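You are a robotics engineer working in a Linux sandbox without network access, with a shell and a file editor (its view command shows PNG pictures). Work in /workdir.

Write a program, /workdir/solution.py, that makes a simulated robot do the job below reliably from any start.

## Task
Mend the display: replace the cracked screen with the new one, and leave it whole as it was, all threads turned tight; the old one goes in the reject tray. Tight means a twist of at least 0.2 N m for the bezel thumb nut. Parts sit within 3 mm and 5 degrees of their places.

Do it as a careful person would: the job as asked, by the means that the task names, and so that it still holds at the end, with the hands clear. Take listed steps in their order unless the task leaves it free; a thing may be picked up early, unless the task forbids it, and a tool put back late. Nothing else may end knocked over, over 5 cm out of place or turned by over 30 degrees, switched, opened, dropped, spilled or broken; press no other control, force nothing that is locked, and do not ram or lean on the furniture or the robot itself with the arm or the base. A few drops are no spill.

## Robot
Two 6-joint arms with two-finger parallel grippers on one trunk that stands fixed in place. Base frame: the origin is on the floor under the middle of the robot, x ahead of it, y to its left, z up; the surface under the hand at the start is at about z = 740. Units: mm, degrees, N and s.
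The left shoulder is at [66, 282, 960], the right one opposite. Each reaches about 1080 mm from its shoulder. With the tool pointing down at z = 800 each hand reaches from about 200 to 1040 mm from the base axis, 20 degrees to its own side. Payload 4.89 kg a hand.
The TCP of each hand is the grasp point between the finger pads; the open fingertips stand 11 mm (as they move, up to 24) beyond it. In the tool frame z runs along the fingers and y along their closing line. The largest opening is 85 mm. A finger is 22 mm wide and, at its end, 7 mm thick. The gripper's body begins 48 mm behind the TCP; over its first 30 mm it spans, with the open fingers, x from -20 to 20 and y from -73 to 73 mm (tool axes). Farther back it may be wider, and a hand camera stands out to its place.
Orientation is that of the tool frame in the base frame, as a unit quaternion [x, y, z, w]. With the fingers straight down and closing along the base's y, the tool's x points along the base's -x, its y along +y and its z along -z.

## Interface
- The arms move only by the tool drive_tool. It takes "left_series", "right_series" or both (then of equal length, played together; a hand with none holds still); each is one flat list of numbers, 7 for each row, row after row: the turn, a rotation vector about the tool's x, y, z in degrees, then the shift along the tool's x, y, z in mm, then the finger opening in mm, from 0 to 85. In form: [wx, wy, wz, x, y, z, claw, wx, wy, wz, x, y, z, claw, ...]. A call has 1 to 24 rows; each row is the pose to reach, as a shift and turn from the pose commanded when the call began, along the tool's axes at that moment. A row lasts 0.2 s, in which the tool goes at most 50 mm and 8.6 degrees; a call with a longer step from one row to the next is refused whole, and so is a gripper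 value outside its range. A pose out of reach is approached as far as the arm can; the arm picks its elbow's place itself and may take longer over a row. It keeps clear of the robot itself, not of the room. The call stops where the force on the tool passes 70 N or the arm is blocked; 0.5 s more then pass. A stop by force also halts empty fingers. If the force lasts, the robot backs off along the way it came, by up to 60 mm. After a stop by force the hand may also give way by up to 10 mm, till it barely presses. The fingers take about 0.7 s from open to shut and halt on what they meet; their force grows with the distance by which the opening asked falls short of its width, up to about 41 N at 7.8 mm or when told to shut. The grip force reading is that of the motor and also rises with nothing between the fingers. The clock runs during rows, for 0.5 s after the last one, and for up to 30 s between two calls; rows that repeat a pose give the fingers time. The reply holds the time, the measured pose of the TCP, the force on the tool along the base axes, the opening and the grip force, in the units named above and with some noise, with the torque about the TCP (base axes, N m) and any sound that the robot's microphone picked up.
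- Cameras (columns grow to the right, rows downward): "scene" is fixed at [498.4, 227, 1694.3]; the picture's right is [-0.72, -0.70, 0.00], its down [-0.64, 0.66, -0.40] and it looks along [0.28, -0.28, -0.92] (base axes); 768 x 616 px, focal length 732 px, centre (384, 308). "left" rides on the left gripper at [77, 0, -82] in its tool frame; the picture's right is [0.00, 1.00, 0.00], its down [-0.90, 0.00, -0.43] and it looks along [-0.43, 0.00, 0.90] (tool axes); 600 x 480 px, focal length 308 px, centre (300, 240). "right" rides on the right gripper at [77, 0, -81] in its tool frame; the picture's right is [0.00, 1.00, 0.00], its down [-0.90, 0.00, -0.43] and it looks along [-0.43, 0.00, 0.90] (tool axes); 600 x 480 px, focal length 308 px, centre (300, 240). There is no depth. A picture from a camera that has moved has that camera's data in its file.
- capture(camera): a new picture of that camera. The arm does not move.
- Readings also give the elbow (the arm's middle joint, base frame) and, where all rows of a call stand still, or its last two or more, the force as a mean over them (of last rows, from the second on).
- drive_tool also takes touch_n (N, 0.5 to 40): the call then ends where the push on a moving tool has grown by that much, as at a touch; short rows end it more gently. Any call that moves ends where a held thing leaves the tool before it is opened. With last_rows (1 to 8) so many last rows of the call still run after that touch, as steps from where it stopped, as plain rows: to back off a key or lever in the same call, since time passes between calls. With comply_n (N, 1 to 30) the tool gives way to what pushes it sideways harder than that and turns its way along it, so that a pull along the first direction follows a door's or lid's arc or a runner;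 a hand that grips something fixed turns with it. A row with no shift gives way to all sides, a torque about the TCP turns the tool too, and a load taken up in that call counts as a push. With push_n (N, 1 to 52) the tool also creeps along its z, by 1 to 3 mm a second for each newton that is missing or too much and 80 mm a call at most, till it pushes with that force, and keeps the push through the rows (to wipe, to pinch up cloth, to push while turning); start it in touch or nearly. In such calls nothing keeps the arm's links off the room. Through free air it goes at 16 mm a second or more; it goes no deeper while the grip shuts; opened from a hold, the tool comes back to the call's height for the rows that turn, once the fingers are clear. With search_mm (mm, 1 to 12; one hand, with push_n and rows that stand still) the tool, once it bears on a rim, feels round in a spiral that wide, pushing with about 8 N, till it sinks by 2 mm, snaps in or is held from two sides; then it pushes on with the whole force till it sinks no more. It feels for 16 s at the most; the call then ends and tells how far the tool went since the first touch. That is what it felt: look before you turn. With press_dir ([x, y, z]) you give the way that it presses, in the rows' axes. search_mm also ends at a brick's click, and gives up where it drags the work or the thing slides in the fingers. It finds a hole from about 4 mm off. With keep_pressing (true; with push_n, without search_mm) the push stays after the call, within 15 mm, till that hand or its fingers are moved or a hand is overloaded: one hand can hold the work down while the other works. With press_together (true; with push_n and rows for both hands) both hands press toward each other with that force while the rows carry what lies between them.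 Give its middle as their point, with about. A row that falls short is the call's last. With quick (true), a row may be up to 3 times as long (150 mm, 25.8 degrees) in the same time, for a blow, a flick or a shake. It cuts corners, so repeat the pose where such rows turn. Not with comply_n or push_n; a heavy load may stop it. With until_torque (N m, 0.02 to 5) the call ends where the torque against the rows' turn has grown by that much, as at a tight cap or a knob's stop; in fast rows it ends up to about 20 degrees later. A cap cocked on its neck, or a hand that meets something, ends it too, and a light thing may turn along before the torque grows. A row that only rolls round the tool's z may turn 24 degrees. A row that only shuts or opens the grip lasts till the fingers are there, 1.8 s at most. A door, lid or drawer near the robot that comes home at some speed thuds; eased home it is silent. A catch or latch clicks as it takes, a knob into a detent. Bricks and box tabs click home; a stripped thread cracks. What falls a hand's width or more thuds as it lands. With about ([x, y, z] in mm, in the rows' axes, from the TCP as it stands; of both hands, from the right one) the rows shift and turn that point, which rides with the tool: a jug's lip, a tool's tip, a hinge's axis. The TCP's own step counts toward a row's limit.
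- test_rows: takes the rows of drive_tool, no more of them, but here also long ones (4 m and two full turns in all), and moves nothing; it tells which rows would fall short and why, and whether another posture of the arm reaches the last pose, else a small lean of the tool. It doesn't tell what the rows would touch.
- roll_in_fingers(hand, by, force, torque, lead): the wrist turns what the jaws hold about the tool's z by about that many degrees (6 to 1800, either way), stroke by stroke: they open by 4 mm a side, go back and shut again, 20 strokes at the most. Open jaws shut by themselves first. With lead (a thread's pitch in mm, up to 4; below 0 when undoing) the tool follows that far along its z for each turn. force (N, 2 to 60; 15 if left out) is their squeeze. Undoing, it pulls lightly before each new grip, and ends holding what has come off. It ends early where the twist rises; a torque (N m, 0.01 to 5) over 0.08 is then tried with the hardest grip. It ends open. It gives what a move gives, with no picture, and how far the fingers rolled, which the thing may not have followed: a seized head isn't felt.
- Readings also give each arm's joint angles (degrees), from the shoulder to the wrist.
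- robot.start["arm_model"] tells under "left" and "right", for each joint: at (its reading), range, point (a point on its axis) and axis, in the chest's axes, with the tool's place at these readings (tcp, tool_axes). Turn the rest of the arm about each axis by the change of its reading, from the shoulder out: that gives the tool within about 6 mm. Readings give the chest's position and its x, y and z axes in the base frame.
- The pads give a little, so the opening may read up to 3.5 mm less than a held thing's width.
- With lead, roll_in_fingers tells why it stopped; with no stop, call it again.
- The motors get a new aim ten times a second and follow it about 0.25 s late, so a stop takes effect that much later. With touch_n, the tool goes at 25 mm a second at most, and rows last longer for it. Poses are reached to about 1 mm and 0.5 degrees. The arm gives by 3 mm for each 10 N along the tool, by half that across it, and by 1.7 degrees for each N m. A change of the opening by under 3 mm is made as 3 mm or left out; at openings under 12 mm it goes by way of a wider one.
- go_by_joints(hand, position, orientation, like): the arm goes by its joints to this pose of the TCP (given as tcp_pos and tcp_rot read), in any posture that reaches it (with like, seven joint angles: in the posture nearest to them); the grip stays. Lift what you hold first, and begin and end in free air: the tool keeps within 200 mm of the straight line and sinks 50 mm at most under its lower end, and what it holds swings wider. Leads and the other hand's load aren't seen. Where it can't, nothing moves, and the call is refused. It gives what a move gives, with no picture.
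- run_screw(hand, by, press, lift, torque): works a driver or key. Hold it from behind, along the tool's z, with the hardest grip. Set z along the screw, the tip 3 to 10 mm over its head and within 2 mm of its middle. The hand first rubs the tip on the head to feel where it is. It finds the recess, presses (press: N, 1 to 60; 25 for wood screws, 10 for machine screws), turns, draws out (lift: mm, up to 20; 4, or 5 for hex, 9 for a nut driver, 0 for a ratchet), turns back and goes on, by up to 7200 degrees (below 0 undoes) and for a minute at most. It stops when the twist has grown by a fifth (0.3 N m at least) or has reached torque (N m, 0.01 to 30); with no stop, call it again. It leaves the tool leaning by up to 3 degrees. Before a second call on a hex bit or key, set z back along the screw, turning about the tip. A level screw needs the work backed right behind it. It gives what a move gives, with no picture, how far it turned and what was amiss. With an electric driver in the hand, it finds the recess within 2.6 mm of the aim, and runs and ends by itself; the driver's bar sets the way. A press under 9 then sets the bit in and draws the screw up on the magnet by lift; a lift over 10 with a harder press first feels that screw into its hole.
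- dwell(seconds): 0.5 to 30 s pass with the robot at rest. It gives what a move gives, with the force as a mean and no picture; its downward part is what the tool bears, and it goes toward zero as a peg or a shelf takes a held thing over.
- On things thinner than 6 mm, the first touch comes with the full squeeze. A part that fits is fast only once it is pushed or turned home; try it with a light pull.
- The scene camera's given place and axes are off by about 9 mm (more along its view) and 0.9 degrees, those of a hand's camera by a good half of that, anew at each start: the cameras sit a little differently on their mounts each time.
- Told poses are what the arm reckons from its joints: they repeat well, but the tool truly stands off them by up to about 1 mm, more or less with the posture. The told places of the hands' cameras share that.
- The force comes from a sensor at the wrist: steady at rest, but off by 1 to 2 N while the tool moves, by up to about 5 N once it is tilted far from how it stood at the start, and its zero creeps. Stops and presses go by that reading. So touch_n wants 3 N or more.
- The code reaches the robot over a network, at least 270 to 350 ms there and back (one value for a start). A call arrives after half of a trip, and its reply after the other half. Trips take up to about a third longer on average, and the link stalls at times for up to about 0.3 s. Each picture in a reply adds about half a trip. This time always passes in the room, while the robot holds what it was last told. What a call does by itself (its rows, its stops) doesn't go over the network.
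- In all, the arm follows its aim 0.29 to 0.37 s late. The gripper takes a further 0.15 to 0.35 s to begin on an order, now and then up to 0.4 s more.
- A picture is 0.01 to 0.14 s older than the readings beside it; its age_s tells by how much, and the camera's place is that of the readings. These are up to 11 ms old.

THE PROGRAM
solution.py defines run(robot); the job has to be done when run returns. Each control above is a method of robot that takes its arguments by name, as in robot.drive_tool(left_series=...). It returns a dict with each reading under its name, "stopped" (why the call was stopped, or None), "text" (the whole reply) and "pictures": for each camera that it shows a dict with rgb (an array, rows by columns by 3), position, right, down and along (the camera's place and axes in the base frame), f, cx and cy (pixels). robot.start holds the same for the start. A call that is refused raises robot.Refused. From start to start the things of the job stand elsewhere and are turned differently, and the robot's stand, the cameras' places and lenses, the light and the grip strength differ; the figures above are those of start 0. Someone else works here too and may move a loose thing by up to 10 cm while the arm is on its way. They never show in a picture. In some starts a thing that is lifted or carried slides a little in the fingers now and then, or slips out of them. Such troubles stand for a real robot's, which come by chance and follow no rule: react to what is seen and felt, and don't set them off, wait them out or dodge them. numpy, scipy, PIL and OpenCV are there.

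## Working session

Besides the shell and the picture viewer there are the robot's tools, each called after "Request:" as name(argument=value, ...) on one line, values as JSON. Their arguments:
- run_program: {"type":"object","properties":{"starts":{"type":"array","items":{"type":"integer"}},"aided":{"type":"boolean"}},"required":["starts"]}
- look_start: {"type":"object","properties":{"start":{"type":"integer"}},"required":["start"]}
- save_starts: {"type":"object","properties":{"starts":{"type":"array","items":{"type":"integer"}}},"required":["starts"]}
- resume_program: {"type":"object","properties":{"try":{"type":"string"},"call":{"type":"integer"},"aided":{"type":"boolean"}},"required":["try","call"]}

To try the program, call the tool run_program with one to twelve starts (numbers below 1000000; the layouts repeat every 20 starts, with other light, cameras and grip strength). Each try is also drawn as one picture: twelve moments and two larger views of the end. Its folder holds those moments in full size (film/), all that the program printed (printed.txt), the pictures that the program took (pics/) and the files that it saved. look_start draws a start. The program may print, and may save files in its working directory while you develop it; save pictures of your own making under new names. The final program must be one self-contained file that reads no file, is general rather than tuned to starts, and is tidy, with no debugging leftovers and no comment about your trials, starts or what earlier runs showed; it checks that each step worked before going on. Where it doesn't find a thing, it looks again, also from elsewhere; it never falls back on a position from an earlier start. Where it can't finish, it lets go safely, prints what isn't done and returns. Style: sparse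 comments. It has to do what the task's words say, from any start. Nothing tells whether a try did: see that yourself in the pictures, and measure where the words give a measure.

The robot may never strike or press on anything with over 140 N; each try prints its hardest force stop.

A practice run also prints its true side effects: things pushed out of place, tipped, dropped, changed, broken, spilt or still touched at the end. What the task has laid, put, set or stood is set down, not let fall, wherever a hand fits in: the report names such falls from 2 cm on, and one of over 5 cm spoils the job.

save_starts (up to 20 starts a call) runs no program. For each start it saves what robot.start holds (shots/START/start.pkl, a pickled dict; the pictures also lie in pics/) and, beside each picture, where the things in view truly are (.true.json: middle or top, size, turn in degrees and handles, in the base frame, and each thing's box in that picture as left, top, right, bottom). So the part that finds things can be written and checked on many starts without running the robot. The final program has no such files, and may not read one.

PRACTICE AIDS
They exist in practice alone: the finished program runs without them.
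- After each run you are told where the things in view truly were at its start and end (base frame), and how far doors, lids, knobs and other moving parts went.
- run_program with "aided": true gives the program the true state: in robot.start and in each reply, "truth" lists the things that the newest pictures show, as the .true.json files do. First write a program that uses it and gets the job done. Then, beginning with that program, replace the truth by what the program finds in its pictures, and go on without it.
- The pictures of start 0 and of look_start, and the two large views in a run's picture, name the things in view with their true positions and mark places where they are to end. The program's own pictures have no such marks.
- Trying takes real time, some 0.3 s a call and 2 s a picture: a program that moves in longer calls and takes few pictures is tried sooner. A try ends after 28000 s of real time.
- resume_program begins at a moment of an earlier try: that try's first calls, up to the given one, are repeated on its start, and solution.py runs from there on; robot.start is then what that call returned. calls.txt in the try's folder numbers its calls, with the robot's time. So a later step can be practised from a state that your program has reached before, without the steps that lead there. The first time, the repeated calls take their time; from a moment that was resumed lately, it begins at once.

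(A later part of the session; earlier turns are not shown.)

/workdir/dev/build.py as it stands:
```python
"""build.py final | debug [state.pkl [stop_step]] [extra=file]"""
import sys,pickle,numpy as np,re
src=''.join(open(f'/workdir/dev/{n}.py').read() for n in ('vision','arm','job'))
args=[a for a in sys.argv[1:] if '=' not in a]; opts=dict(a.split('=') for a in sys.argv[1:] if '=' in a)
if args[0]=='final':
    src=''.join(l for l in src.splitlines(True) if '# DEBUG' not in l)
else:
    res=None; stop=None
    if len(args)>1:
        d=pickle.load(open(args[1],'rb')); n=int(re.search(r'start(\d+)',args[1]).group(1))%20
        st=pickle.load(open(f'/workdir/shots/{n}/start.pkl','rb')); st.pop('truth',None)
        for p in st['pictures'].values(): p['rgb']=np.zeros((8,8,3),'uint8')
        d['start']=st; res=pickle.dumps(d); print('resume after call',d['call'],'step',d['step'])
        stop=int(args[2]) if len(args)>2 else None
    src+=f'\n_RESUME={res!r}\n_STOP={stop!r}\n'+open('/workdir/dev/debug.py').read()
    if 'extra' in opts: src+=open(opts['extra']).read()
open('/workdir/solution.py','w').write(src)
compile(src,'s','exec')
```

Request:
run_program(starts=[20,21,22,23,24,25,26,27,28,29,30,31])

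```text
start 20: the program ran to its end; ended at 1220 s after 591 calls; force stops 0; side effects: none; picture: runs/023_start20/film.png
truly, at the start (base frame, mm): new screen middle [703.0, -185.0, 763.0], turned -90.0 degrees; display window middle [763.0, 75.0, 779.0], turned -90.0 degrees; display bezel middle [763.0, 75.0, 777.0], turned -90.0 degrees; bezel thumb nut middle [763.0, 159.0, 796.0], turned -90.0 degrees; bezel thumb nut middle [763.0, -9.0, 796.0], turned -90.0 degrees; cracked screen middle [763.0, 75.0, 772.0], turned -90.0 degrees; reject tray top [843.0, -185.0, 754.0], turned -90.0 degrees; reject tray middle [843.0, -185.0, 763.0], turned -90.0 degrees; display housing middle [763.0, 75.0, 774.0], turned -90.0 degrees; display work board middle [803.0, 75.0, 766.0], turned -90.0 degrees
truly, at the end (base frame, mm): new screen middle [763.0, 75.0, 772.0], turned -90.0 degrees; display window middle [763.0, 75.0, 779.0], turned -90.0 degrees; display bezel middle [763.0, 74.0, 777.0], turned -90.0 degrees; bezel thumb nut middle [763.0, 158.0, 796.0], turned -98.0 degrees; bezel thumb nut middle [762.0, -10.0, 795.0], turned -127.0 degrees; cracked screen middle [843.0, -185.0, 758.0], turned -90.0 degrees; reject tray top [843.0, -185.0, 754.0], turned -90.0 degrees; reject tray middle [843.0, -185.0, 763.0], turned -90.0 degrees; display housing middle [763.0, 74.0, 774.0], turned -90.0 degrees; display work board middle [803.0, 75.0, 766.0], turned -90.0 degrees
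Setback: the window does not go in.
The display is mended.

start 21: the program ran to its end; ended at 1127 s after 522 calls; force stops 0; side effects: none; picture: runs/023_start21/film.png
truly, at the start (base frame, mm): new screen middle [753.0, -285.0, 763.0], turned -90.0 degrees; display window middle [813.0, -25.0, 779.0], turned -90.0 degrees; display bezel middle [813.0, -25.0, 777.0], turned -90.0 degrees; bezel thumb nut middle [813.0, 59.0, 796.0], turned -90.0 degrees; bezel thumb nut middle [813.0, -109.0, 796.0], turned -90.0 degrees; cracked screen middle [813.0, -25.0, 772.0], turned -90.0 degrees; reject tray top [852.0, -270.0, 754.0], turned 97.0 degrees; display housing middle [813.0, -25.0, 774.0], turned -90.0 degrees
truly, at the end (base frame, mm): new screen middle [813.0, -25.0, 772.0], turned -91.0 degrees; display window middle [813.0, -25.0, 779.0], turned -90.0 degrees; display bezel middle [814.0, -26.0, 777.0], turned -91.0 degrees; bezel thumb nut middle [814.0, 58.0, 796.0], turned -93.0 degrees; bezel thumb nut middle [812.0, -110.0, 795.0], turned -113.0 degrees; cracked screen middle [852.0, -270.0, 758.0], turned -83.0 degrees; reject tray top [852.0, -270.0, 754.0], turned 97.0 degrees; reject tray middle [852.0, -270.0, 763.0], turned 97.0 degrees; display housing middle [813.0, -26.0, 774.0], turned -91.0 degrees; display work board middle [853.0, -25.0, 766.0], turned -90.0 degrees
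The display is mended.

start 22: the program ran to its end; ended at 1076 s after 488 calls; force stops 0; side effects: none; picture: runs/023_start22/film.png
truly, at the start (base frame, mm): new screen middle [603.0, -185.0, 763.0], turned -90.0 degrees; display window middle [663.0, 75.0, 779.0], turned -90.0 degrees; display bezel middle [663.0, 75.0, 777.0], turned -90.0 degrees; bezel thumb nut middle [663.0, 159.0, 796.0], turned -90.0 degrees; bezel thumb nut middle [663.0, -9.0, 796.0], turned -90.0 degrees; cracked screen middle [663.0, 75.0, 772.0], turned -90.0 degrees; reject tray top [743.0, -185.0, 754.0], turned -90.0 degrees; display housing middle [663.0, 75.0, 774.0], turned -90.0 degrees; display work board middle [703.0, 75.0, 766.0], turned -90.0 degrees; reject tray middle [743.0, -185.0, 763.0], turned -90.0 degrees
truly, at the end (base frame, mm): new screen middle [663.0, 74.0, 772.0], turned -90.0 degrees; display window middle [662.0, 74.0, 779.0], turned -91.0 degrees; display bezel middle [662.0, 75.0, 777.0], turned -91.0 degrees; bezel thumb nut middle [664.0, 158.0, 795.0], turned 95.0 degrees; bezel thumb nut middle [662.0, -10.0, 796.0], turned 43.0 degrees; cracked screen middle [743.0, -186.0, 758.0], turned -90.0 degrees; reject tray top [743.0, -185.0, 754.0], turned -90.0 degrees; reject tray middle [743.0, -185.0, 763.0], turned -90.0 degrees; display housing middle [663.0, 74.0, 774.0], turned -91.0 degrees; display work board middle [703.0, 75.0, 766.0], turned -90.0 degrees
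The display is mended.

start 23: the program ran to its end; ended at 1127 s after 516 calls; force stops 0; side effects: none; picture: runs/023_start23/film.png
truly, at the start (base frame, mm): new screen middle [653.0, -185.0, 763.0], turned -90.0 degrees; display window middle [713.0, 75.0, 779.0], turned -90.0 degrees; display bezel middle [713.0, 75.0, 777.0], turned -90.0 degrees; bezel thumb nut middle [713.0, 159.0, 796.0], turned -90.0 degrees; bezel thumb nut middle [713.0, -9.0, 796.0], turned -90.0 degrees; cracked screen middle [713.0, 75.0, 772.0], turned -90.0 degrees; reject tray top [793.0, -185.0, 754.0], turned -90.0 degrees; reject tray middle [793.0, -185.0, 763.0], turned -90.0 degrees; display housing middle [713.0, 75.0, 774.0], turned -90.0 degrees; display work board middle [753.0, 75.0, 766.0], turned -90.0 degrees
truly, at the end (base frame, mm): new screen middle [713.0, 74.0, 772.0], turned -90.0 degrees; display window middle [712.0, 74.0, 779.0], turned -91.0 degrees; display bezel middle [712.0, 74.0, 777.0], turned -91.0 degrees; bezel thumb nut middle [714.0, 159.0, 795.0], turned 92.0 degrees; bezel thumb nut middle [712.0, -9.0, 796.0], turned 47.0 degrees; cracked screen middle [793.0, -185.0, 758.0], turned -90.0 degrees; reject tray top [793.0, -185.0, 754.0], turned -90.0 degrees; reject tray middle [793.0, -185.0, 763.0], turned -90.0 degrees; display housing middle [713.0, 75.0, 774.0], turned -91.0 degrees; display work board middle [753.0, 75.0, 766.0], turned -90.0 degrees
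The display is mended.

start 24: the program ran to its end; ended at 1081 s after 510 calls; force stops 0; side effects: none; picture: runs/023_start24/film.png
truly, at the start (base frame, mm): new screen middle [653.0, -235.0, 763.0], turned -90.0 degrees; display window middle [713.0, 25.0, 779.0], turned -90.0 degrees; display bezel middle [713.0, 25.0, 777.0], turned -90.0 degrees; bezel thumb nut middle [713.0, 109.0, 796.0], turned -90.0 degrees; bezel thumb nut middle [713.0, -59.0, 796.0], turned -90.0 degrees; cracked screen middle [713.0, 25.0, 772.0], turned -90.0 degrees; reject tray top [793.0, -235.0, 754.0], turned -90.0 degrees; reject tray middle [793.0, -235.0, 763.0], turned -90.0 degrees; display housing middle [713.0, 25.0, 774.0], turned -90.0 degrees; display work board middle [753.0, 25.0, 766.0], turned -90.0 degrees
truly, at the end (base frame, mm): new screen middle [713.0, 26.0, 772.0], turned -91.0 degrees; display window middle [713.0, 26.0, 779.0], turned -91.0 degrees; display bezel middle [712.0, 25.0, 777.0], turned -91.0 degrees; bezel thumb nut middle [714.0, 110.0, 795.0], turned 101.0 degrees; bezel thumb nut middle [712.0, -58.0, 796.0], turned 46.0 degrees; cracked screen middle [793.0, -235.0, 758.0], turned -90.0 degrees; reject tray top [793.0, -235.0, 754.0], turned -90.0 degrees; reject tray middle [793.0, -235.0, 763.0], turned -90.0 degrees; display housing middle [713.0, 26.0, 774.0], turned -91.0 degrees; display work board middle [753.0, 25.0, 766.0], turned -90.0 degrees
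The display is mended.

start 25: the program ran to its end; ended at 1104 s after 512 calls; force stops 0; side effects: none; picture: runs/023_start25/film.png
truly, at the start (base frame, mm): new screen middle [703.0, -185.0, 763.0], turned -90.0 degrees; display window middle [763.0, 75.0, 779.0], turned -90.0 degrees; display bezel middle [763.0, 75.0, 777.0], turned -90.0 degrees; bezel thumb nut middle [763.0, 159.0, 796.0], turned -90.0 degrees; bezel thumb nut middle [763.0, -9.0, 796.0], turned -90.0 degrees; cracked screen middle [763.0, 75.0, 772.0], turned -90.0 degrees; reject tray top [843.0, -185.0, 754.0], turned -90.0 degrees; display housing middle [763.0, 75.0, 774.0], turned -90.0 degrees; reject tray middle [843.0, -185.0, 763.0], turned -90.0 degrees; display work board middle [803.0, 75.0, 766.0], turned -90.0 degrees
truly, at the end (base frame, mm): new screen middle [763.0, 74.0, 772.0], turned -90.0 degrees; display window middle [762.0, 74.0, 779.0], turned -90.0 degrees; display bezel middle [762.0, 75.0, 777.0], turned -90.0 degrees; bezel thumb nut middle [763.0, 158.0, 795.0], turned 93.0 degrees; bezel thumb nut middle [762.0, -10.0, 796.0], turned 48.0 degrees; cracked screen middle [844.0, -186.0, 758.0], turned -90.0 degrees; reject tray top [843.0, -185.0, 754.0], turned -90.0 degrees; reject tray middle [843.0, -185.0, 763.0], turned -90.0 degrees; display housing middle [762.0, 74.0, 774.0], turned -90.0 degrees; display work board middle [803.0, 75.0, 766.0], turned -90.0 degrees
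The display is mended.

start 26: the program ran to its end; ended at 1075 s after 518 calls; force stops 0; side effects: none; picture: runs/023_start26/film.png
truly, at the start (base frame, mm): new screen middle [703.0, -185.0, 763.0], turned -90.0 degrees; display window middle [763.0, 75.0, 779.0], turned -90.0 degrees; display bezel middle [763.0, 75.0, 777.0], turned -90.0 degrees; bezel thumb nut middle [763.0, 159.0, 796.0], turned -90.0 degrees; bezel thumb nut middle [763.0, -9.0, 796.0], turned -90.0 degrees; cracked screen middle [763.0, 75.0, 772.0], turned -90.0 degrees; reject tray top [843.0, -185.0, 754.0], turned -90.0 degrees; display housing middle [763.0, 75.0, 774.0], turned -90.0 degrees; display work board middle [803.0, 75.0, 766.0], turned -90.0 degrees
truly, at the end (base frame, mm): new screen middle [762.0, 74.0, 772.0], turned -90.0 degrees; display window middle [762.0, 75.0, 779.0], turned -90.0 degrees; display bezel middle [763.0, 74.0, 777.0], turned -90.0 degrees; bezel thumb nut middle [762.0, 159.0, 796.0], turned -102.0 degrees; bezel thumb nut middle [762.0, -9.0, 795.0], turned -122.0 degrees; cracked screen middle [843.0, -185.0, 758.0], turned -90.0 degrees; reject tray top [843.0, -185.0, 754.0], turned -90.0 degrees; reject tray middle [843.0, -185.0, 763.0], turned -90.0 degrees; display housing middle [762.0, 75.0, 774.0], turned -90.0 degrees; display work board middle [803.0, 75.0, 766.0], turned -90.0 degrees
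The display is mended.

start 27: the program ran to its end; ended at 1151 s after 530 calls; force stops 0; side effects: none; picture: runs/023_start27/film.png
truly, at the start (base frame, mm): new screen middle [703.0, -185.0, 763.0], turned -90.0 degrees; display window middle [763.0, 75.0, 779.0], turned -90.0 degrees; display bezel middle [763.0, 75.0, 777.0], turned -90.0 degrees; bezel thumb nut middle [763.0, 159.0, 796.0], turned -90.0 degrees; bezel thumb nut middle [763.0, -9.0, 796.0], turned -90.0 degrees; cracked screen middle [763.0, 75.0, 772.0], turned -90.0 degrees; reject tray top [843.0, -185.0, 754.0], turned -90.0 degrees; display housing middle [763.0, 75.0, 774.0], turned -90.0 degrees
truly, at the end (base frame, mm): new screen middle [763.0, 76.0, 772.0], turned -91.0 degrees; display window middle [763.0, 76.0, 779.0], turned -91.0 degrees; display bezel middle [764.0, 76.0, 777.0], turned -91.0 degrees; bezel thumb nut middle [764.0, 160.0, 796.0], turned -93.0 degrees; bezel thumb nut middle [762.0, -8.0, 795.0], turned -121.0 degrees; cracked screen middle [843.0, -184.0, 758.0], turned -90.0 degrees; reject tray top [843.0, -185.0, 754.0], turned -90.0 degrees; reject tray middle [843.0, -185.0, 763.0], turned -90.0 degrees; display housing middle [763.0, 76.0, 774.0], turned -91.0 degrees; display work board middle [803.0, 75.0, 766.0], turned -90.0 degrees
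The display is mended.

start 28: the program ran to its end; ended at 1272 s after 569 calls; force stops 0; side effects: none; picture: runs/023_start28/film.png
truly, at the start (base frame, mm): new screen middle [603.0, -185.0, 763.0], turned -90.0 degrees; display window middle [663.0, 75.0, 779.0], turned -90.0 degrees; display bezel middle [663.0, 75.0, 777.0], turned -90.0 degrees; bezel thumb nut middle [663.0, 159.0, 796.0], turned -90.0 degrees; bezel thumb nut middle [663.0, -9.0, 796.0], turned -90.0 degrees; cracked screen middle [663.0, 75.0, 772.0], turned -90.0 degrees; reject tray top [743.0, -185.0, 754.0], turned -90.0 degrees; reject tray middle [743.0, -185.0, 763.0], turned -90.0 degrees; display housing middle [663.0, 75.0, 774.0], turned -90.0 degrees; display work board middle [703.0, 75.0, 766.0], turned -90.0 degrees; display leaflet middle [983.0, 75.0, 873.0], turned -90.0 degrees
truly, at the end (base frame, mm): new screen middle [663.0, 74.0, 772.0], turned -90.0 degrees; display window middle [663.0, 74.0, 779.0], turned -90.0 degrees; display bezel middle [663.0, 74.0, 777.0], turned -90.0 degrees; bezel thumb nut middle [664.0, 158.0, 796.0], turned -95.0 degrees; bezel thumb nut middle [662.0, -10.0, 795.0], turned -123.0 degrees; cracked screen middle [743.0, -185.0, 758.0], turned -90.0 degrees; reject tray top [743.0, -185.0, 754.0], turned -90.0 degrees; reject tray middle [743.0, -185.0, 763.0], turned -90.0 degrees; display housing middle [663.0, 74.0, 774.0], turned -91.0 degrees; display work board middle [703.0, 75.0, 766.0], turned -90.0 degrees
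Setback: the window slipped out of the fingers.
Setback: the window slipped out of the fingers.
The display is mended.

start 29: the program ran to its end; ended at 1305 s after 596 calls; force stops 0; side effects: none; picture: runs/023_start29/film.png
truly, at the start (base frame, mm): new screen middle [753.0, -185.0, 763.0], turned -90.0 degrees; display window middle [813.0, 75.0, 779.0], turned -90.0 degrees; display bezel middle [813.0, 75.0, 777.0], turned -90.0 degrees; bezel thumb nut middle [813.0, 159.0, 796.0], turned -90.0 degrees; bezel thumb nut middle [813.0, -9.0, 796.0], turned -90.0 degrees; cracked screen middle [813.0, 75.0, 772.0], turned -90.0 degrees; reject tray top [866.0, -162.0, 754.0], turned -103.0 degrees; display housing middle [813.0, 75.0, 774.0], turned -90.0 degrees; reject tray middle [866.0, -162.0, 763.0], turned -103.0 degrees; display work board middle [853.0, 75.0, 766.0], turned -90.0 degrees
truly, at the end (base frame, mm): new screen middle [813.0, 74.0, 772.0], turned -91.0 degrees; display window middle [813.0, 74.0, 779.0], turned -91.0 degrees; display bezel middle [812.0, 74.0, 777.0], turned -91.0 degrees; bezel thumb nut middle [814.0, 158.0, 795.0], turned 93.0 degrees; bezel thumb nut middle [812.0, -10.0, 796.0], turned 47.0 degrees; cracked screen middle [866.0, -163.0, 758.0], turned -103.0 degrees; reject tray top [866.0, -162.0, 754.0], turned -103.0 degrees; reject tray middle [866.0, -162.0, 763.0], turned -103.0 degrees; display housing middle [813.0, 74.0, 774.0], turned -91.0 degrees; display work board middle [853.0, 75.0, 766.0], turned -90.0 degrees
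Setback: the window does not go in.
The display is mended.

start 30: the program ran to its end; ended at 1306 s after 623 calls; force stops 0; side effects: none; picture: runs/023_start30/film.png
truly, at the start (base frame, mm): new screen middle [653.0, -235.0, 763.0], turned -90.0 degrees; display window middle [713.0, 25.0, 779.0], turned -90.0 degrees; display bezel middle [713.0, 25.0, 777.0], turned -90.0 degrees; bezel thumb nut middle [713.0, 109.0, 796.0], turned -90.0 degrees; bezel thumb nut middle [713.0, -59.0, 796.0], turned -90.0 degrees; cracked screen middle [713.0, 25.0, 772.0], turned -90.0 degrees; reject tray top [793.0, -235.0, 754.0], turned -90.0 degrees; display housing middle [713.0, 25.0, 774.0], turned -90.0 degrees; reject tray middle [793.0, -235.0, 763.0], turned -90.0 degrees; display work board middle [753.0, 25.0, 766.0], turned -90.0 degrees
truly, at the end (base frame, mm): new screen middle [713.0, 25.0, 772.0], turned -91.0 degrees; display window middle [713.0, 24.0, 779.0], turned -91.0 degrees; display bezel middle [713.0, 24.0, 777.0], turned -90.0 degrees; bezel thumb nut middle [714.0, 108.0, 796.0], turned -93.0 degrees; bezel thumb nut middle [712.0, -60.0, 795.0], turned -120.0 degrees; cracked screen middle [793.0, -235.0, 758.0], turned -90.0 degrees; reject tray top [793.0, -235.0, 754.0], turned -90.0 degrees; reject tray middle [793.0, -235.0, 763.0], turned -90.0 degrees; display housing middle [713.0, 24.0, 774.0], turned -91.0 degrees; display work board middle [753.0, 25.0, 766.0], turned -90.0 degrees
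Setback: the cracked screen slipped out of the fingers.
Setback: the new screen slipped out of the fingers.
Setback: the window slipped out of the fingers.
Setback: the fingers met something beside the window.
Setback: the left arm was stopped: it fell short.
The display is mended.

start 31: the program ran to its end; ended at 1121 s after 529 calls; force stops 0; side effects: none; picture: runs/023_start31/film.png
truly, at the start (base frame, mm): new screen middle [703.0, -185.0, 763.0], turned -90.0 degrees; display window middle [763.0, 75.0, 779.0], turned -90.0 degrees; display bezel middle [763.0, 75.0, 777.0], turned -90.0 degrees; bezel thumb nut middle [763.0, 159.0, 796.0], turned -90.0 degrees; bezel thumb nut middle [763.0, -9.0, 796.0], turned -90.0 degrees; cracked screen middle [763.0, 75.0, 772.0], turned -90.0 degrees; reject tray top [843.0, -185.0, 754.0], turned -90.0 degrees; display housing middle [763.0, 75.0, 774.0], turned -90.0 degrees; reject tray middle [843.0, -185.0, 763.0], turned -90.0 degrees; display work board middle [803.0, 75.0, 766.0], turned -90.0 degrees
truly, at the end (base frame, mm): new screen middle [763.0, 74.0, 772.0], turned -91.0 degrees; display window middle [763.0, 75.0, 779.0], turned -90.0 degrees; display bezel middle [764.0, 74.0, 777.0], turned -91.0 degrees; bezel thumb nut middle [764.0, 159.0, 796.0], turned -98.0 degrees; bezel thumb nut middle [762.0, -9.0, 795.0], turned -127.0 degrees; cracked screen middle [843.0, -186.0, 758.0], turned -90.0 degrees; reject tray top [843.0, -185.0, 754.0], turned -90.0 degrees; reject tray middle [843.0, -185.0, 763.0], turned -90.0 degrees; display housing middle [763.0, 75.0, 774.0], turned -91.0 degrees; display work board middle [803.0, 75.0, 766.0], turned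 -90.0 degrees
The display is mended.
```

```bash
cd /workdir; cp solution.py dev/final_v6.py; ls runs/023_start20 runs/023_start20/film | head -40; cat dev/calls.sh; grep -c . runs/023_start20/calls.txt; head -5 runs/023_start20/calls.txt | cut -c1-400
```

```text
runs/023_start20:
calls.txt
film
film.png
pics
printed.txt
solution.py

runs/023_start20/film:
00_0s.png
01_40s.png
02_88s.png
03_133s.png
04_194s.png
05_278s.png
06_395s.png
07_553s.png
08_762s.png
09_892s.png
10_1048s.png
11_1220s.png
#!/bin/bash
# calls.sh run_dir from to
awk -v a=$2 -v b=$3 '{n=substr($1,2)+0; if (n>=a && n<=b) print}' $1/log.txt | sed 's/  */ /g' | cut -c1-${4:-200}
591
1 5.8 s drive_tool
2 6.2 s capture
3 11.7 s drive_tool
4 13.8 s drive_tool
5 14.1 s capture
```

View /workdir/runs/023_start20/film.png

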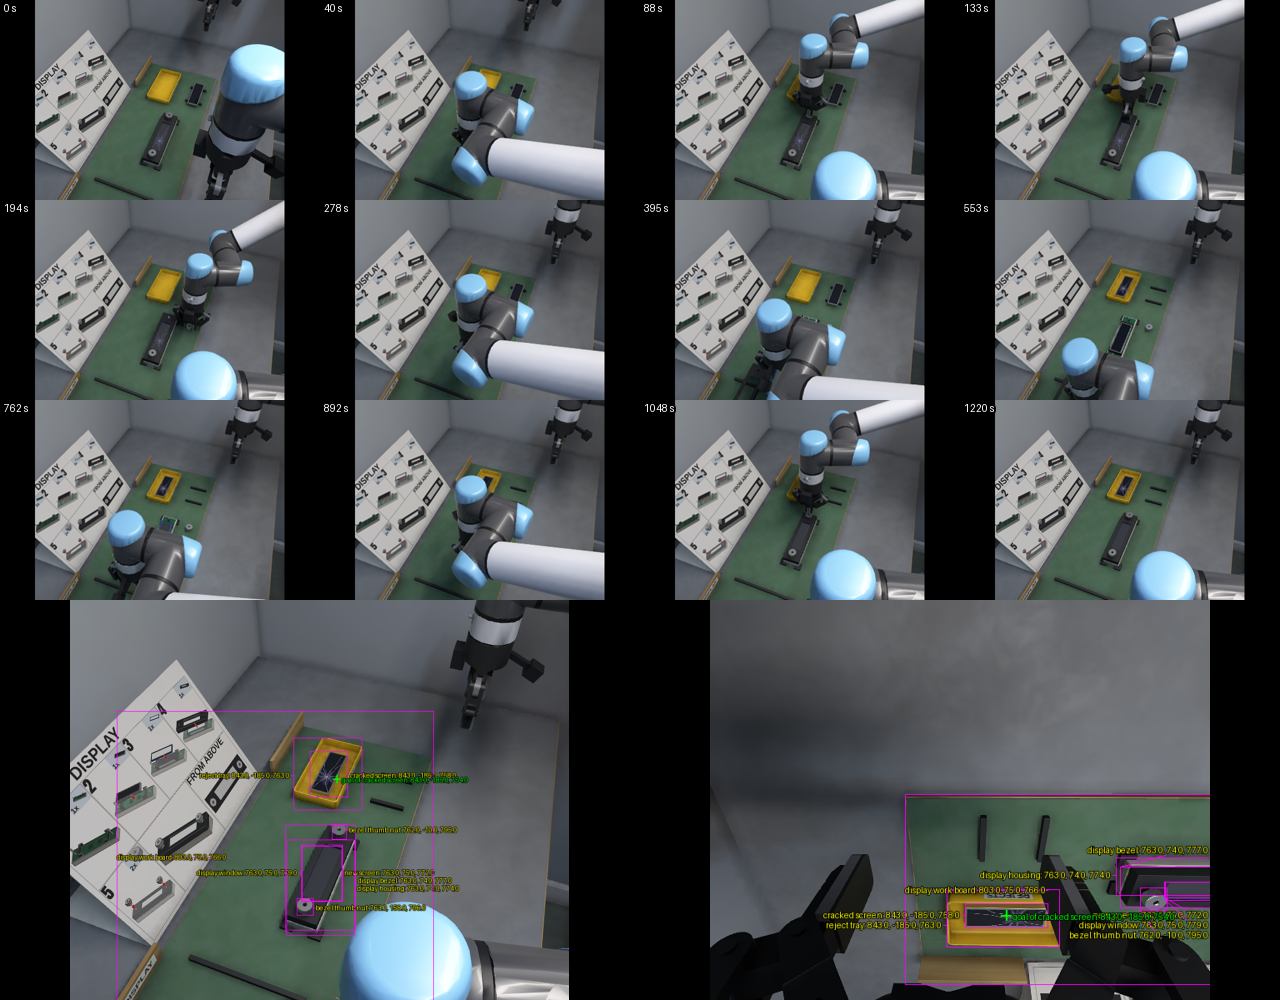

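```bash
cd /workdir; cat dev/debug.py; cat dev/brief.sh; python dev/build.py debug
```

```text
# ================================================================ development add-on
import time as _time, traceback as _tb, pickle as _pk, os as _os
from PIL import Image as _Image
np.set_printoptions(suppress=True, precision=2, linewidth=200)
_S = dict(clock=0, call=0, truth=[], n=0, ims=[], t0=_time.time())
_LOG = open('log.txt', 'w')
def log(*a):
    print(f"[{_S['call']} {_S['clock']:.0f}s]", *a, file=_LOG, flush=True)
def sp(p):
    if p is None: return 'None'
    return f'[{p.p[0]:.1f} {p.p[1]:.1f} {p.p[2]:.1f}] yaw {p.yaw:.2f} tilt {p.tilt:.2f}' + (f' sup {p.support:.2f}' if hasattr(p, 'support') else '')
def _draw(pose, text):
    view = pose.view; pts, seen, good, kind = pose.dbg
    im = (255 * (np.clip(view.rgb, 0, 255) / 255) ** 0.7) + (1 - view.clear[..., None]) * [30, 0, 30]
    im = im.clip(0, 255).astype('uint8')
    for u, s, g in zip(view.project(pose.at(pts)), seen, good):
        if s: cv2.circle(im, tuple(u.round().astype(int).tolist()), 0, (255, 255, 0) if g else (255, 0, 0), -1)
    cv2.putText(im, text, (2, 14), 0, 0.5, (255, 255, 255))
    _S['n'] += 1
    _Image.fromarray(im).save(f"fit_{_S['call']:04d}_{_S['n']:03d}.jpg", quality=90)
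class _Robot:
    def __init__(s, r): s.r, s.start, s.Refused = r, r.start, r.Refused
    def __getattr__(s, name):
        def call(**k):
            rep = getattr(s.r, name)(**k)
            _S['call'] += 1; _S['clock'] = rep.get('clock', _S['clock'])
            if rep.get('truth'): _S['truth'] = rep['truth']
            extra = [l for l in rep['text'].split('\n') if not l.startswith(('left_', 'right_', 'chest', 'clock', 'stopped', 'left joints allow', 'right joints allow')) and 'joints allow' not in l and 'stops so far' not in l] if name != 'capture' else []
            if extra: log('   TEXT', ' | '.join(extra)[:300])
            return rep
        return call
_TN = {'bezel': 'display bezel', 'display': 'display bezel', 'window': 'display window', 'screen': 'screen', 'nut': 'bezel thumb nut', 'tray': 'reject tray', 'housing': 'display housing', 'empty housing': 'display housing'}
def _truth(kind, pose):
    c = [t for t in _S['truth'] if _TN.get(kind.name, '?') in t['name'] and 'centre' in t]
    if not c: return ''
    t = min(c, key=lambda t: np.linalg.norm(np.array(t['centre']) - pose.p))
    return f" TRUE {t['centre']} yaw {t['yaw']} tilt {t.get('tilt')} z {t.get('foot_top_z')}"
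def _wrap(owner, name, after=None, before=None):
    f = owner[name] if isinstance(owner, dict) else getattr(owner, name)
    def g(*a, **k):
        if before: before(*a, **k)
        r = f(*a, **k)
        if after: after(r, *a, **k)
        return r
    if isinstance(owner, dict): owner[name] = g
    else: setattr(owner, name, g)
_bf = best_fit
def best_fit(view, kind, guesses, *a, **k):
    used = []
    def gen():
        for g in guesses: used.append(g); yield g
    r = _bf(view, kind, gen(), *a, **k)
    log('  spot', kind.name, f'#{len(used)}', sp(r), _truth(kind, r or used[0]), '' if r else 'near ' + sp(used[0]))
    _draw(r or fit(view, kind, used[0]), f"{_S['call']} {kind.name} {sp(r)}")
    return r
_wrap(globals(), 'levelled', lambda r, f, kind, *a, **k: kind.slack is not LEVEL and log('  level', kind.name, sp(r) if r is not f else 'NOT LEVEL'))
def _held(r, view, kind, e):
    log('  spot', kind.name, 'held', sp(r), _truth(kind, r))
    _draw(r if hasattr(r, 'dbg') else fit(view, kind, r), f"{_S['call']} held {sp(r)}")
_wrap(globals(), 'held_pose', _held)
def _tumbled(r, views, near, *a):
    u = [f for i, f in enumerate(r) if all(apart(f, o) > 15 for o in r[:i])][:3]
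    for f in u: log('  spot tumbled', len(views), sp(f), 'lead', f.lead, 'c', f.at([0, 0, -10]), _truth(NUT, f))
    if u: _draw(u[0], f"{_S['call']} tumbled {sp(u[0])}")
_wrap(globals(), 'tumbled_nuts', _tumbled)
_wrap(Job, 'turn_up', None, lambda s, arm, nut: log('TURN', nut.name, sp(nut.pose), 'misses', nut.misses))
_wrap(Job, 'make_room', None, lambda s, arm, part: log('DRAG', part.name, sp(part.pose)))
_wrap(globals(), 'calibrate', lambda r, *a: log('  calib', r[0], sp(r[1]), round(r[2], 2)))
def _played(r, a, poses, turns=None, **k):
    log('   ', a.name[0], len(poses), k or '', 'claw', a.claw, 'tcp', a.pose.p, 'err', a.pose.p - a.aim.p, f'h {a.heading:.1f} tilt {180 - a.pose.tilt:.1f}', 'F', a.force, 'M', a.moment, 'open', a.opening, (a.stopped or '')[:160])
_wrap(Arm, 'play', _played)
_wrap(Arm, 'lose', None, lambda a: log('  LOST', a.pose.p, a.opening, a.stopped))
def _swrap(name, after):
    _wrap(Job, name, after); setattr(Job, name, staticmethod(getattr(Job, name)))
_swrap('lower', lambda r, *a, **k: log('  lowered: above by', round(r, 2)))
_swrap('check_grip', lambda r, arm: log('  grip', arm.grip.p, (arm.grip.R * FLIP.inv()).as_rotvec(degrees=True)))
_wrap(Job, 'measure_gap', lambda r, s, arm: log('  gap', arm.name, round(r, 2)))
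_wrap(globals(), 'lies_at', lambda r, view, kind, t: (log('  lies_at', kind.name, r, _truth(kind, t)), _draw(fit(view, kind, t), f'lies {r}')))
def _step(s, step, arm, *a):
    log('STEP', arm.name, step.__name__, *[getattr(x, 'name', x) for x in a])
    _save(s)
_wrap(Job, 'attempt', None, _step)
def _plain(o):
    if isinstance(o, Pose): return ('pose', o.p, o.R.as_quat())
    if isinstance(o, Part): return ('part', o.name)
    return o
def _parts(s): return [*s.nuts.values(), s.bezel, s.window, s.old, s.new, s.tray, s.rails]
def _save(s):
    _S['step'] = _S.get('step', -1) + 1
    d = dict(call=_S['call'], step=_S['step'], busy=s.busy and s.busy.name,
             parts={p.name: {k: _plain(getattr(p, k)) for k in ('pose', 'home', 'target', 'gap')} for p in _parts(s)},
             arms={a.name: {k: _plain(getattr(a, k)) for k in ('aim', 'claw', 'mount', 'fix', 'site', 'load', 'grip')} for a in (s.left, s.right)})
    _pk.dump(d, open(f"state_{_S['step']:02d}.pkl", 'wb')); log('STATE', _S['step'])
def _restore(s, d):
    un = lambda o: o if not isinstance(o, tuple) else Pose(o[1], Rot.from_quat(o[2])) if o[0] == 'pose' else [p for p in _parts(s) if p.name == o[1]][0]
    for p in _parts(s):
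        for k, v in d['parts'][p.name].items(): setattr(p, k, un(v))
    for a in (s.left, s.right):
        for k, v in d['arms'][a.name].items(): setattr(a, k, un(v))
    s.busy = d['busy'] and getattr(s, d['busy'])
    _S['step'] = d['step'] - 1; _S['call'] = d['call']
    all_steps = s.steps()
    s.steps = lambda: all_steps[d['step']:_STOP]
_oldinit = Retry.__init__
def _retry(self, *a): _oldinit(self, *a); log('RETRY', *a)
Retry.__init__ = _retry
_run = run
def run(robot):
    r = _Robot(robot)
    if _RESUME:
        d = _pk.loads(_RESUME)
        pics = dict(robot.start.get('pictures', {}))
        r.start = dict(d['start'], **{k: v for k, v in robot.start.items() if k.startswith(('left_', 'right_', 'stopped'))})
        _wrap(Job, '__init__', lambda _, s, rob: _restore(s, d))
    try:
        _run(r)
    except Exception:
        _tb.print_exc(); log(_tb.format_exc())
    print('sim', _S['clock'], 'real', round(_time.time() - _S['t0']), 'calls', _S['call'])
#!/bin/bash
# brief.sh run_dir : log without plain moves
grep -v "^\[[0-9]* [0-9]*s\]     [lr] \|STATE" $1/log.txt | cut -c1-${2:-150}
```

Request:
run_program(starts=[20,29,30], aided=true)

```text
start 20: the program ran to its end; ended at 1086 s after 517 calls; force stops 0; side effects: none; picture: runs/024_start20/film.png
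truly, at the start (base frame, mm): new screen middle [703.0, -185.0, 763.0], turned -90.0 degrees; display window middle [763.0, 75.0, 779.0], turned -90.0 degrees; display bezel middle [763.0, 75.0, 777.0], turned -90.0 degrees; bezel thumb nut middle [763.0, 159.0, 796.0], turned -90.0 degrees; bezel thumb nut middle [763.0, -9.0, 796.0], turned -90.0 degrees; cracked screen middle [763.0, 75.0, 772.0], turned -90.0 degrees; reject tray top [843.0, -185.0, 754.0], turned -90.0 degrees; reject tray middle [843.0, -185.0, 763.0], turned -90.0 degrees; display housing middle [763.0, 75.0, 774.0], turned -90.0 degrees; display work board middle [803.0, 75.0, 766.0], turned -90.0 degrees
truly, at the end (base frame, mm): new screen middle [763.0, 76.0, 772.0], turned -91.0 degrees; display window middle [763.0, 76.0, 779.0], turned -90.0 degrees; display bezel middle [764.0, 75.0, 777.0], turned -91.0 degrees; bezel thumb nut middle [764.0, 160.0, 796.0], turned -98.0 degrees; bezel thumb nut middle [762.0, -8.0, 795.0], turned -122.0 degrees; cracked screen middle [843.0, -185.0, 758.0], turned -90.0 degrees; reject tray top [843.0, -185.0, 754.0], turned -90.0 degrees; reject tray middle [843.0, -185.0, 763.0], turned -90.0 degrees; display housing middle [763.0, 76.0, 774.0], turned -91.0 degrees; display work board middle [803.0, 75.0, 766.0], turned -90.0 degrees
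The display is mended.
sim 1085.8 real 1710 calls 517

start 29: the program ran to its end; ended at 1196 s after 541 calls; force stops 0; side effects: none; picture: runs/024_start29/film.png
truly, at the start (base frame, mm): new screen middle [753.0, -185.0, 763.0], turned -90.0 degrees; display window middle [813.0, 75.0, 779.0], turned -90.0 degrees; display bezel middle [813.0, 75.0, 777.0], turned -90.0 degrees; bezel thumb nut middle [813.0, 159.0, 796.0], turned -90.0 degrees; bezel thumb nut middle [813.0, -9.0, 796.0], turned -90.0 degrees; cracked screen middle [813.0, 75.0, 772.0], turned -90.0 degrees; reject tray top [866.0, -162.0, 754.0], turned -103.0 degrees; display housing middle [813.0, 75.0, 774.0], turned -90.0 degrees; reject tray middle [866.0, -162.0, 763.0], turned -103.0 degrees; display work board middle [853.0, 75.0, 766.0], turned -90.0 degrees
truly, at the end (base frame, mm): new screen middle [813.0, 74.0, 772.0], turned -90.0 degrees; display window middle [812.0, 74.0, 779.0], turned -90.0 degrees; display bezel middle [812.0, 74.0, 777.0], turned -90.0 degrees; bezel thumb nut middle [813.0, 158.0, 795.0], turned 93.0 degrees; bezel thumb nut middle [812.0, -10.0, 796.0], turned 43.0 degrees; cracked screen middle [866.0, -162.0, 758.0], turned -103.0 degrees; reject tray top [866.0, -162.0, 754.0], turned -103.0 degrees; reject tray middle [866.0, -162.0, 763.0], turned -103.0 degrees; display housing middle [813.0, 74.0, 774.0], turned -90.0 degrees; display work board middle [853.0, 75.0, 766.0], turned -90.0 degrees
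The display is mended.
sim 1195.8 real 1790 calls 541

start 30: the program ran to its end; ended at 1063 s after 516 calls; force stops 0; side effects: none; picture: runs/024_start30/film.png
truly, at the start (base frame, mm): new screen middle [653.0, -235.0, 763.0], turned -90.0 degrees; display window middle [713.0, 25.0, 779.0], turned -90.0 degrees; display bezel middle [713.0, 25.0, 777.0], turned -90.0 degrees; bezel thumb nut middle [713.0, 109.0, 796.0], turned -90.0 degrees; bezel thumb nut middle [713.0, -59.0, 796.0], turned -90.0 degrees; cracked screen middle [713.0, 25.0, 772.0], turned -90.0 degrees; reject tray top [793.0, -235.0, 754.0], turned -90.0 degrees; display housing middle [713.0, 25.0, 774.0], turned -90.0 degrees; reject tray middle [793.0, -235.0, 763.0], turned -90.0 degrees; display work board middle [753.0, 25.0, 766.0], turned -90.0 degrees
truly, at the end (base frame, mm): new screen middle [713.0, 24.0, 772.0], turned -90.0 degrees; display window middle [713.0, 24.0, 779.0], turned -90.0 degrees; display bezel middle [713.0, 24.0, 777.0], turned -90.0 degrees; bezel thumb nut middle [713.0, 108.0, 796.0], turned -88.0 degrees; bezel thumb nut middle [712.0, -60.0, 795.0], turned -115.0 degrees; cracked screen middle [793.0, -235.0, 758.0], turned -90.0 degrees; reject tray top [793.0, -235.0, 754.0], turned -90.0 degrees; reject tray middle [793.0, -235.0, 763.0], turned -90.0 degrees; display housing middle [713.0, 24.0, 774.0], turned -90.0 degrees; display work board middle [753.0, 25.0, 766.0], turned -90.0 degrees
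The display is mended.
sim 1063.1 real 1619 calls 516
```

```bash
cd /workdir; python dev/build.py final; ls runs/023_start20/pics | grep png | tr '\n' ' '; echo; awk '$4=="capture"{printf "%s@%s ", $1,$2}' runs/023_start20/calls.txt; echo; cat runs/023_start20/pics/$(ls runs/023_start20/pics | grep json | sed -n 60p); cat dev/mont.py
```

```text
000_left.png 000_right.png 000_scene.png 003_left.png 007_left.png 010_left.png 012_left.png 015_left.png 017_left.png 019_left.png 030_right.png 034_right.png 037_right.png 039_right.png 042_right.png 044_right.png 046_right.png 058_right.png 104_right.png 106_right.png 116_left.png 158_left.png 161_left.png 169_left.png 171_left.png 181_left.png 185_left.png 187_left.png 195_left.png 197_left.png 206_left.png 209_left.png 211_left.png 220_right.png 222_right.png 231_right.png 234_right.png 236_right.png 237_right.png 238_right.png 240_right.png 247_right.png 250_right.png 252_right.png 254_right.png 266_right.png 268_right.png 270_right.png 274_right.png 283_right.png 286_left.png 288_left.png 298_left.png 300_left.png 302_left.png 306_left.png 312_left.png 317_left.png 322_left.png 327_left.png 332_left.png 338_left.png 343_left.png 348_left.png 353_left.png 358_left.png 364_left.png 366_left.png 368_left.png 370_left.png 377_left.png 380_left.png 389_left.png 391_left.png 393_left.png 398_left.png 406_left.png 408_left.png 410_left.png 419_left.png 422_left.png 425_left.png 432_left.png 434_left.png 436_left.png 446_left.png 448_left.png 490_right.png 492_right.png 501_right.png 504_right.png 
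2@6.2 5@14.1 7@18.5 9@21.4 11@25.8 13@28.4 15@30.8 23@51.1 26@61.7 28@68.5 30@71.2 32@75.7 34@78.2 36@80.5 45@97.4 81@186.3 83@191.3 91@209.4 127@298.1 130@306.9 137@320.1 139@323.5 148@339.8 151@351.0 153@356.4 160@368.2 162@371.6 171@386.6 173@395.3 175@400.0 183@417.5 185@421.1 194@437.1 196@445.8 198@452.0 199@452.6 200@453.2 202@455.0 209@467.1 211@469.4 213@473.7 215@477.1 226@496.4 228@502.2 230@510.9 234@517.0 242@531.0 245@539.1 247@542.5 256@558.4 258@563.0 260@571.8 264@578.3 269@585.2 274@592.4 279@599.5 284@606.5 289@613.5 294@620.2 299@627.0 304@634.0 309@641.0 314@647.7 319@654.6 321@657.0 323@665.9 325@670.6 332@683.1 334@686.5 343@702.7 345@707.5 347@716.3 351@722.8 359@735.0 361@737.1 363@740.6 372@757.0 374@762.4 377@773.7 384@787.2 386@789.4 388@792.0 397@808.9 399@813.7 439@917.4 441@919.9 450@936.7 452@941.5 
{"position": [762.5, 151.6, 889.0], "right": [1.0, 0.0064, 0.0029], "down": [0.0045, -0.9024, 0.4308], "along": [0.0053, -0.4308, -0.9024], "f": 307.7, "cx": 300.0, "cy": 240.0, "age_s": 0.125}import sys
from PIL import Image
out=sys.argv[1]; cols=int(sys.argv[2]); sc=float(sys.argv[3]); fs=sys.argv[4:]
ims=[Image.open(f).convert('RGB') for f in fs]
w,h=int(max(i.width for i in ims)*sc),int(max(i.height for i in ims)*sc)
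W=Image.new('RGB',(cols*w,((len(ims)+cols-1)//cols)*h))
for k,i in enumerate(ims): W.paste(i.resize((int(i.width*sc),int(i.height*sc)),Image.LANCZOS),((k%cols)*w,(k//cols)*h))
W.save(out)
```

```bash
cd /workdir/runs/023_start20/pics; python ../../../dev/mont.py /tmp/m.png 3 0.8 286_left.png 288_left.png 302_left.png 306_left.png 312_left.png 338_left.png 364_left.png 398_left.png 406_left.png; for n in 286 288 298 300 302 306 312 317 322 327 332 338 343 348 353 358 364 398; do echo $n $(cat ${n}_left.json | cut -c1-170); done
```

```text
286 {"position": [764.1, 160.3, 916.5], "right": [1.0, -0.0043, -0.0015], "down": [-0.0032, -0.9042, 0.4272], "along": [-0.0032, -0.4272, -0.9042], "f": 307.7, "cx": 300.0, "
288 {"position": [766.8, 403.7, 917.4], "right": [1.0, -0.0041, -0.0015], "down": [-0.0031, -0.9043, 0.427], "along": [-0.0031, -0.427, -0.9043], "f": 307.7, "cx": 300.0, "cy
298 {"position": [766.3, 404.1, 887.4], "right": [1.0, -0.0039, 0.0014], "down": [-0.0042, -0.9006, 0.4346], "along": [-0.0005, -0.4346, -0.9006], "f": 307.7, "cx": 300.0, "c
300 {"position": [763.7, 330.4, 909.4], "right": [1.0, -0.0039, 0.0015], "down": [-0.0042, -0.9007, 0.4344], "along": [-0.0003, -0.4344, -0.9007], "f": 307.7, "cx": 300.0, "c
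302 {"position": [762.8, 152.0, 909.5], "right": [1.0, 0.0051, 0.0016], "down": [0.0039, -0.9009, 0.4339], "along": [0.0037, -0.4339, -0.9009], "f": 307.7, "cx": 300.0, "cy":
306 {"position": [762.8, 152.1, 888.4], "right": [1.0, 0.005, 0.0017], "down": [0.0037, -0.901, 0.4339], "along": [0.0037, -0.4339, -0.901], "f": 307.7, "cx": 300.0, "cy": 24
312 {"position": [761.9, 153.1, 888.0], "right": [1.0, 0.0057, 0.0044], "down": [0.0031, -0.9003, 0.4353], "along": [0.0064, -0.4352, -0.9003], "f": 307.7, "cx": 300.0, "cy":
317 {"position": [761.4, 151.8, 888.4], "right": [1.0, 0.0059, 0.0044], "down": [0.0033, -0.9001, 0.4355], "along": [0.0065, -0.4354, -0.9001], "f": 307.7, "cx": 300.0, "cy":
322 {"position": [761.4, 152.4, 888.5], "right": [1.0, 0.0064, 0.0031], "down": [0.0045, -0.9023, 0.431], "along": [0.0055, -0.431, -0.9023], "f": 307.7, "cx": 300.0, "cy": 2
327 {"position": [762.5, 151.6, 889.0], "right": [1.0, 0.0064, 0.0029], "down": [0.0045, -0.9024, 0.4308], "along": [0.0053, -0.4308, -0.9024], "f": 307.7, "cx": 300.0, "cy":
332 {"position": [762.9, 153.1, 888.6], "right": [1.0, 0.0059, 0.0043], "down": [0.0035, -0.9009, 0.4341], "along": [0.0065, -0.434, -0.9009], "f": 307.7, "cx": 300.0, "cy":
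338 {"position": [763.2, 152.3, 888.7], "right": [1.0, 0.0058, 0.0041], "down": [0.0035, -0.9009, 0.434], "along": [0.0062, -0.434, -0.9009], "f": 307.7, "cx": 300.0, "cy": 2
343 {"position": [762.3, 150.8, 888.8], "right": [1.0, 0.0057, 0.0044], "down": [0.0032, -0.9009, 0.4341], "along": [0.0065, -0.434, -0.9009], "f": 307.7, "cx": 300.0, "cy":
348 {"position": [760.7, 152.2, 888.7], "right": [1.0, 0.006, 0.0045], "down": [0.0034, -0.901, 0.4339], "along": [0.0067, -0.4338, -0.901], "f": 307.7, "cx": 300.0, "cy": 24
353 {"position": [761.1, 153.3, 888.6], "right": [1.0, 0.0058, 0.0042], "down": [0.0034, -0.9009, 0.4341], "along": [0.0063, -0.434, -0.9009], "f": 307.7, "cx": 300.0, "cy":
358 {"position": [762.2, 152.5, 888.3], "right": [1.0, 0.0058, 0.0045], "down": [0.0033, -0.9009, 0.4341], "along": [0.0066, -0.4341, -0.9009], "f": 307.7, "cx": 300.0, "cy":
364 {"position": [762.5, 151.7, 888.8], "right": [1.0, 0.0058, 0.0044], "down": [0.0033, -0.9008, 0.4342], "along": [0.0065, -0.4341, -0.9008], "f": 307.7, "cx": 300.0, "cy":
398 {"position": [763.3, 151.6, 889.7], "right": [1.0, 0.0061, -0.0004], "down": [0.0057, -0.9043, 0.4267], "along": [0.0022, -0.4267, -0.9043], "f": 307.7, "cx": 300.0, "cy"
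```

View /tmp/m.png

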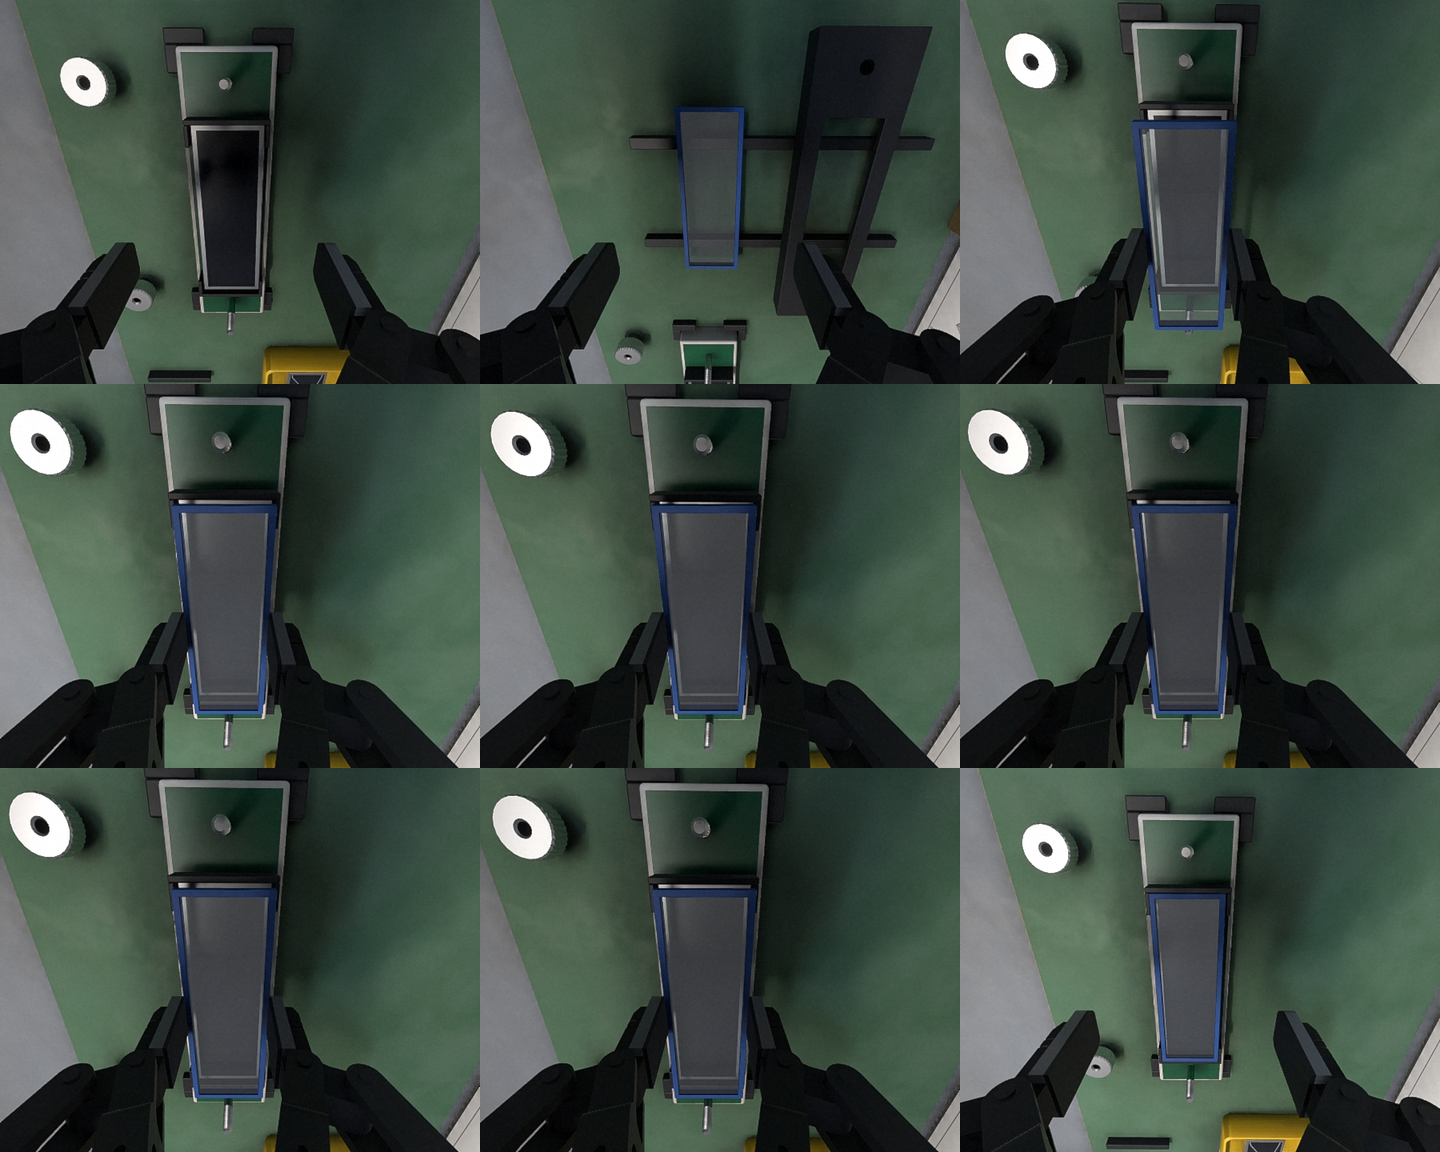

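```bash
cd /workdir; sed -n 254,270p runs/023_start20/calls.txt; cat > solution.py <<'E'
def run(robot):
    s = robot.start
    print({k: v for k, v in s.items() if k.startswith("left_")})
    r = robot.capture(camera="left")
    for t in r["truth"]:
        print({k: v for k, v in t.items() if k != "box"})
    r = robot.dwell(seconds=1)
    print({k: v for k, v in r.items() if k.startswith("left_")})
E
```

```text
254 556.5 s drive_tool
255 558.0 s drive_tool
256 558.4 s capture
257 562.7 s drive_tool
258 563.0 s capture
259 571.5 s drive_tool
260 571.8 s capture
261 574.3 s drive_tool
262 576.4 s drive_tool
263 578.0 s drive_tool
264 578.3 s capture
265 580.1 s drive_tool
266 581.3 s drive_tool
267 583.4 s drive_tool
268 584.9 s drive_tool
269 585.2 s capture
270 587.1 s drive_tool
```

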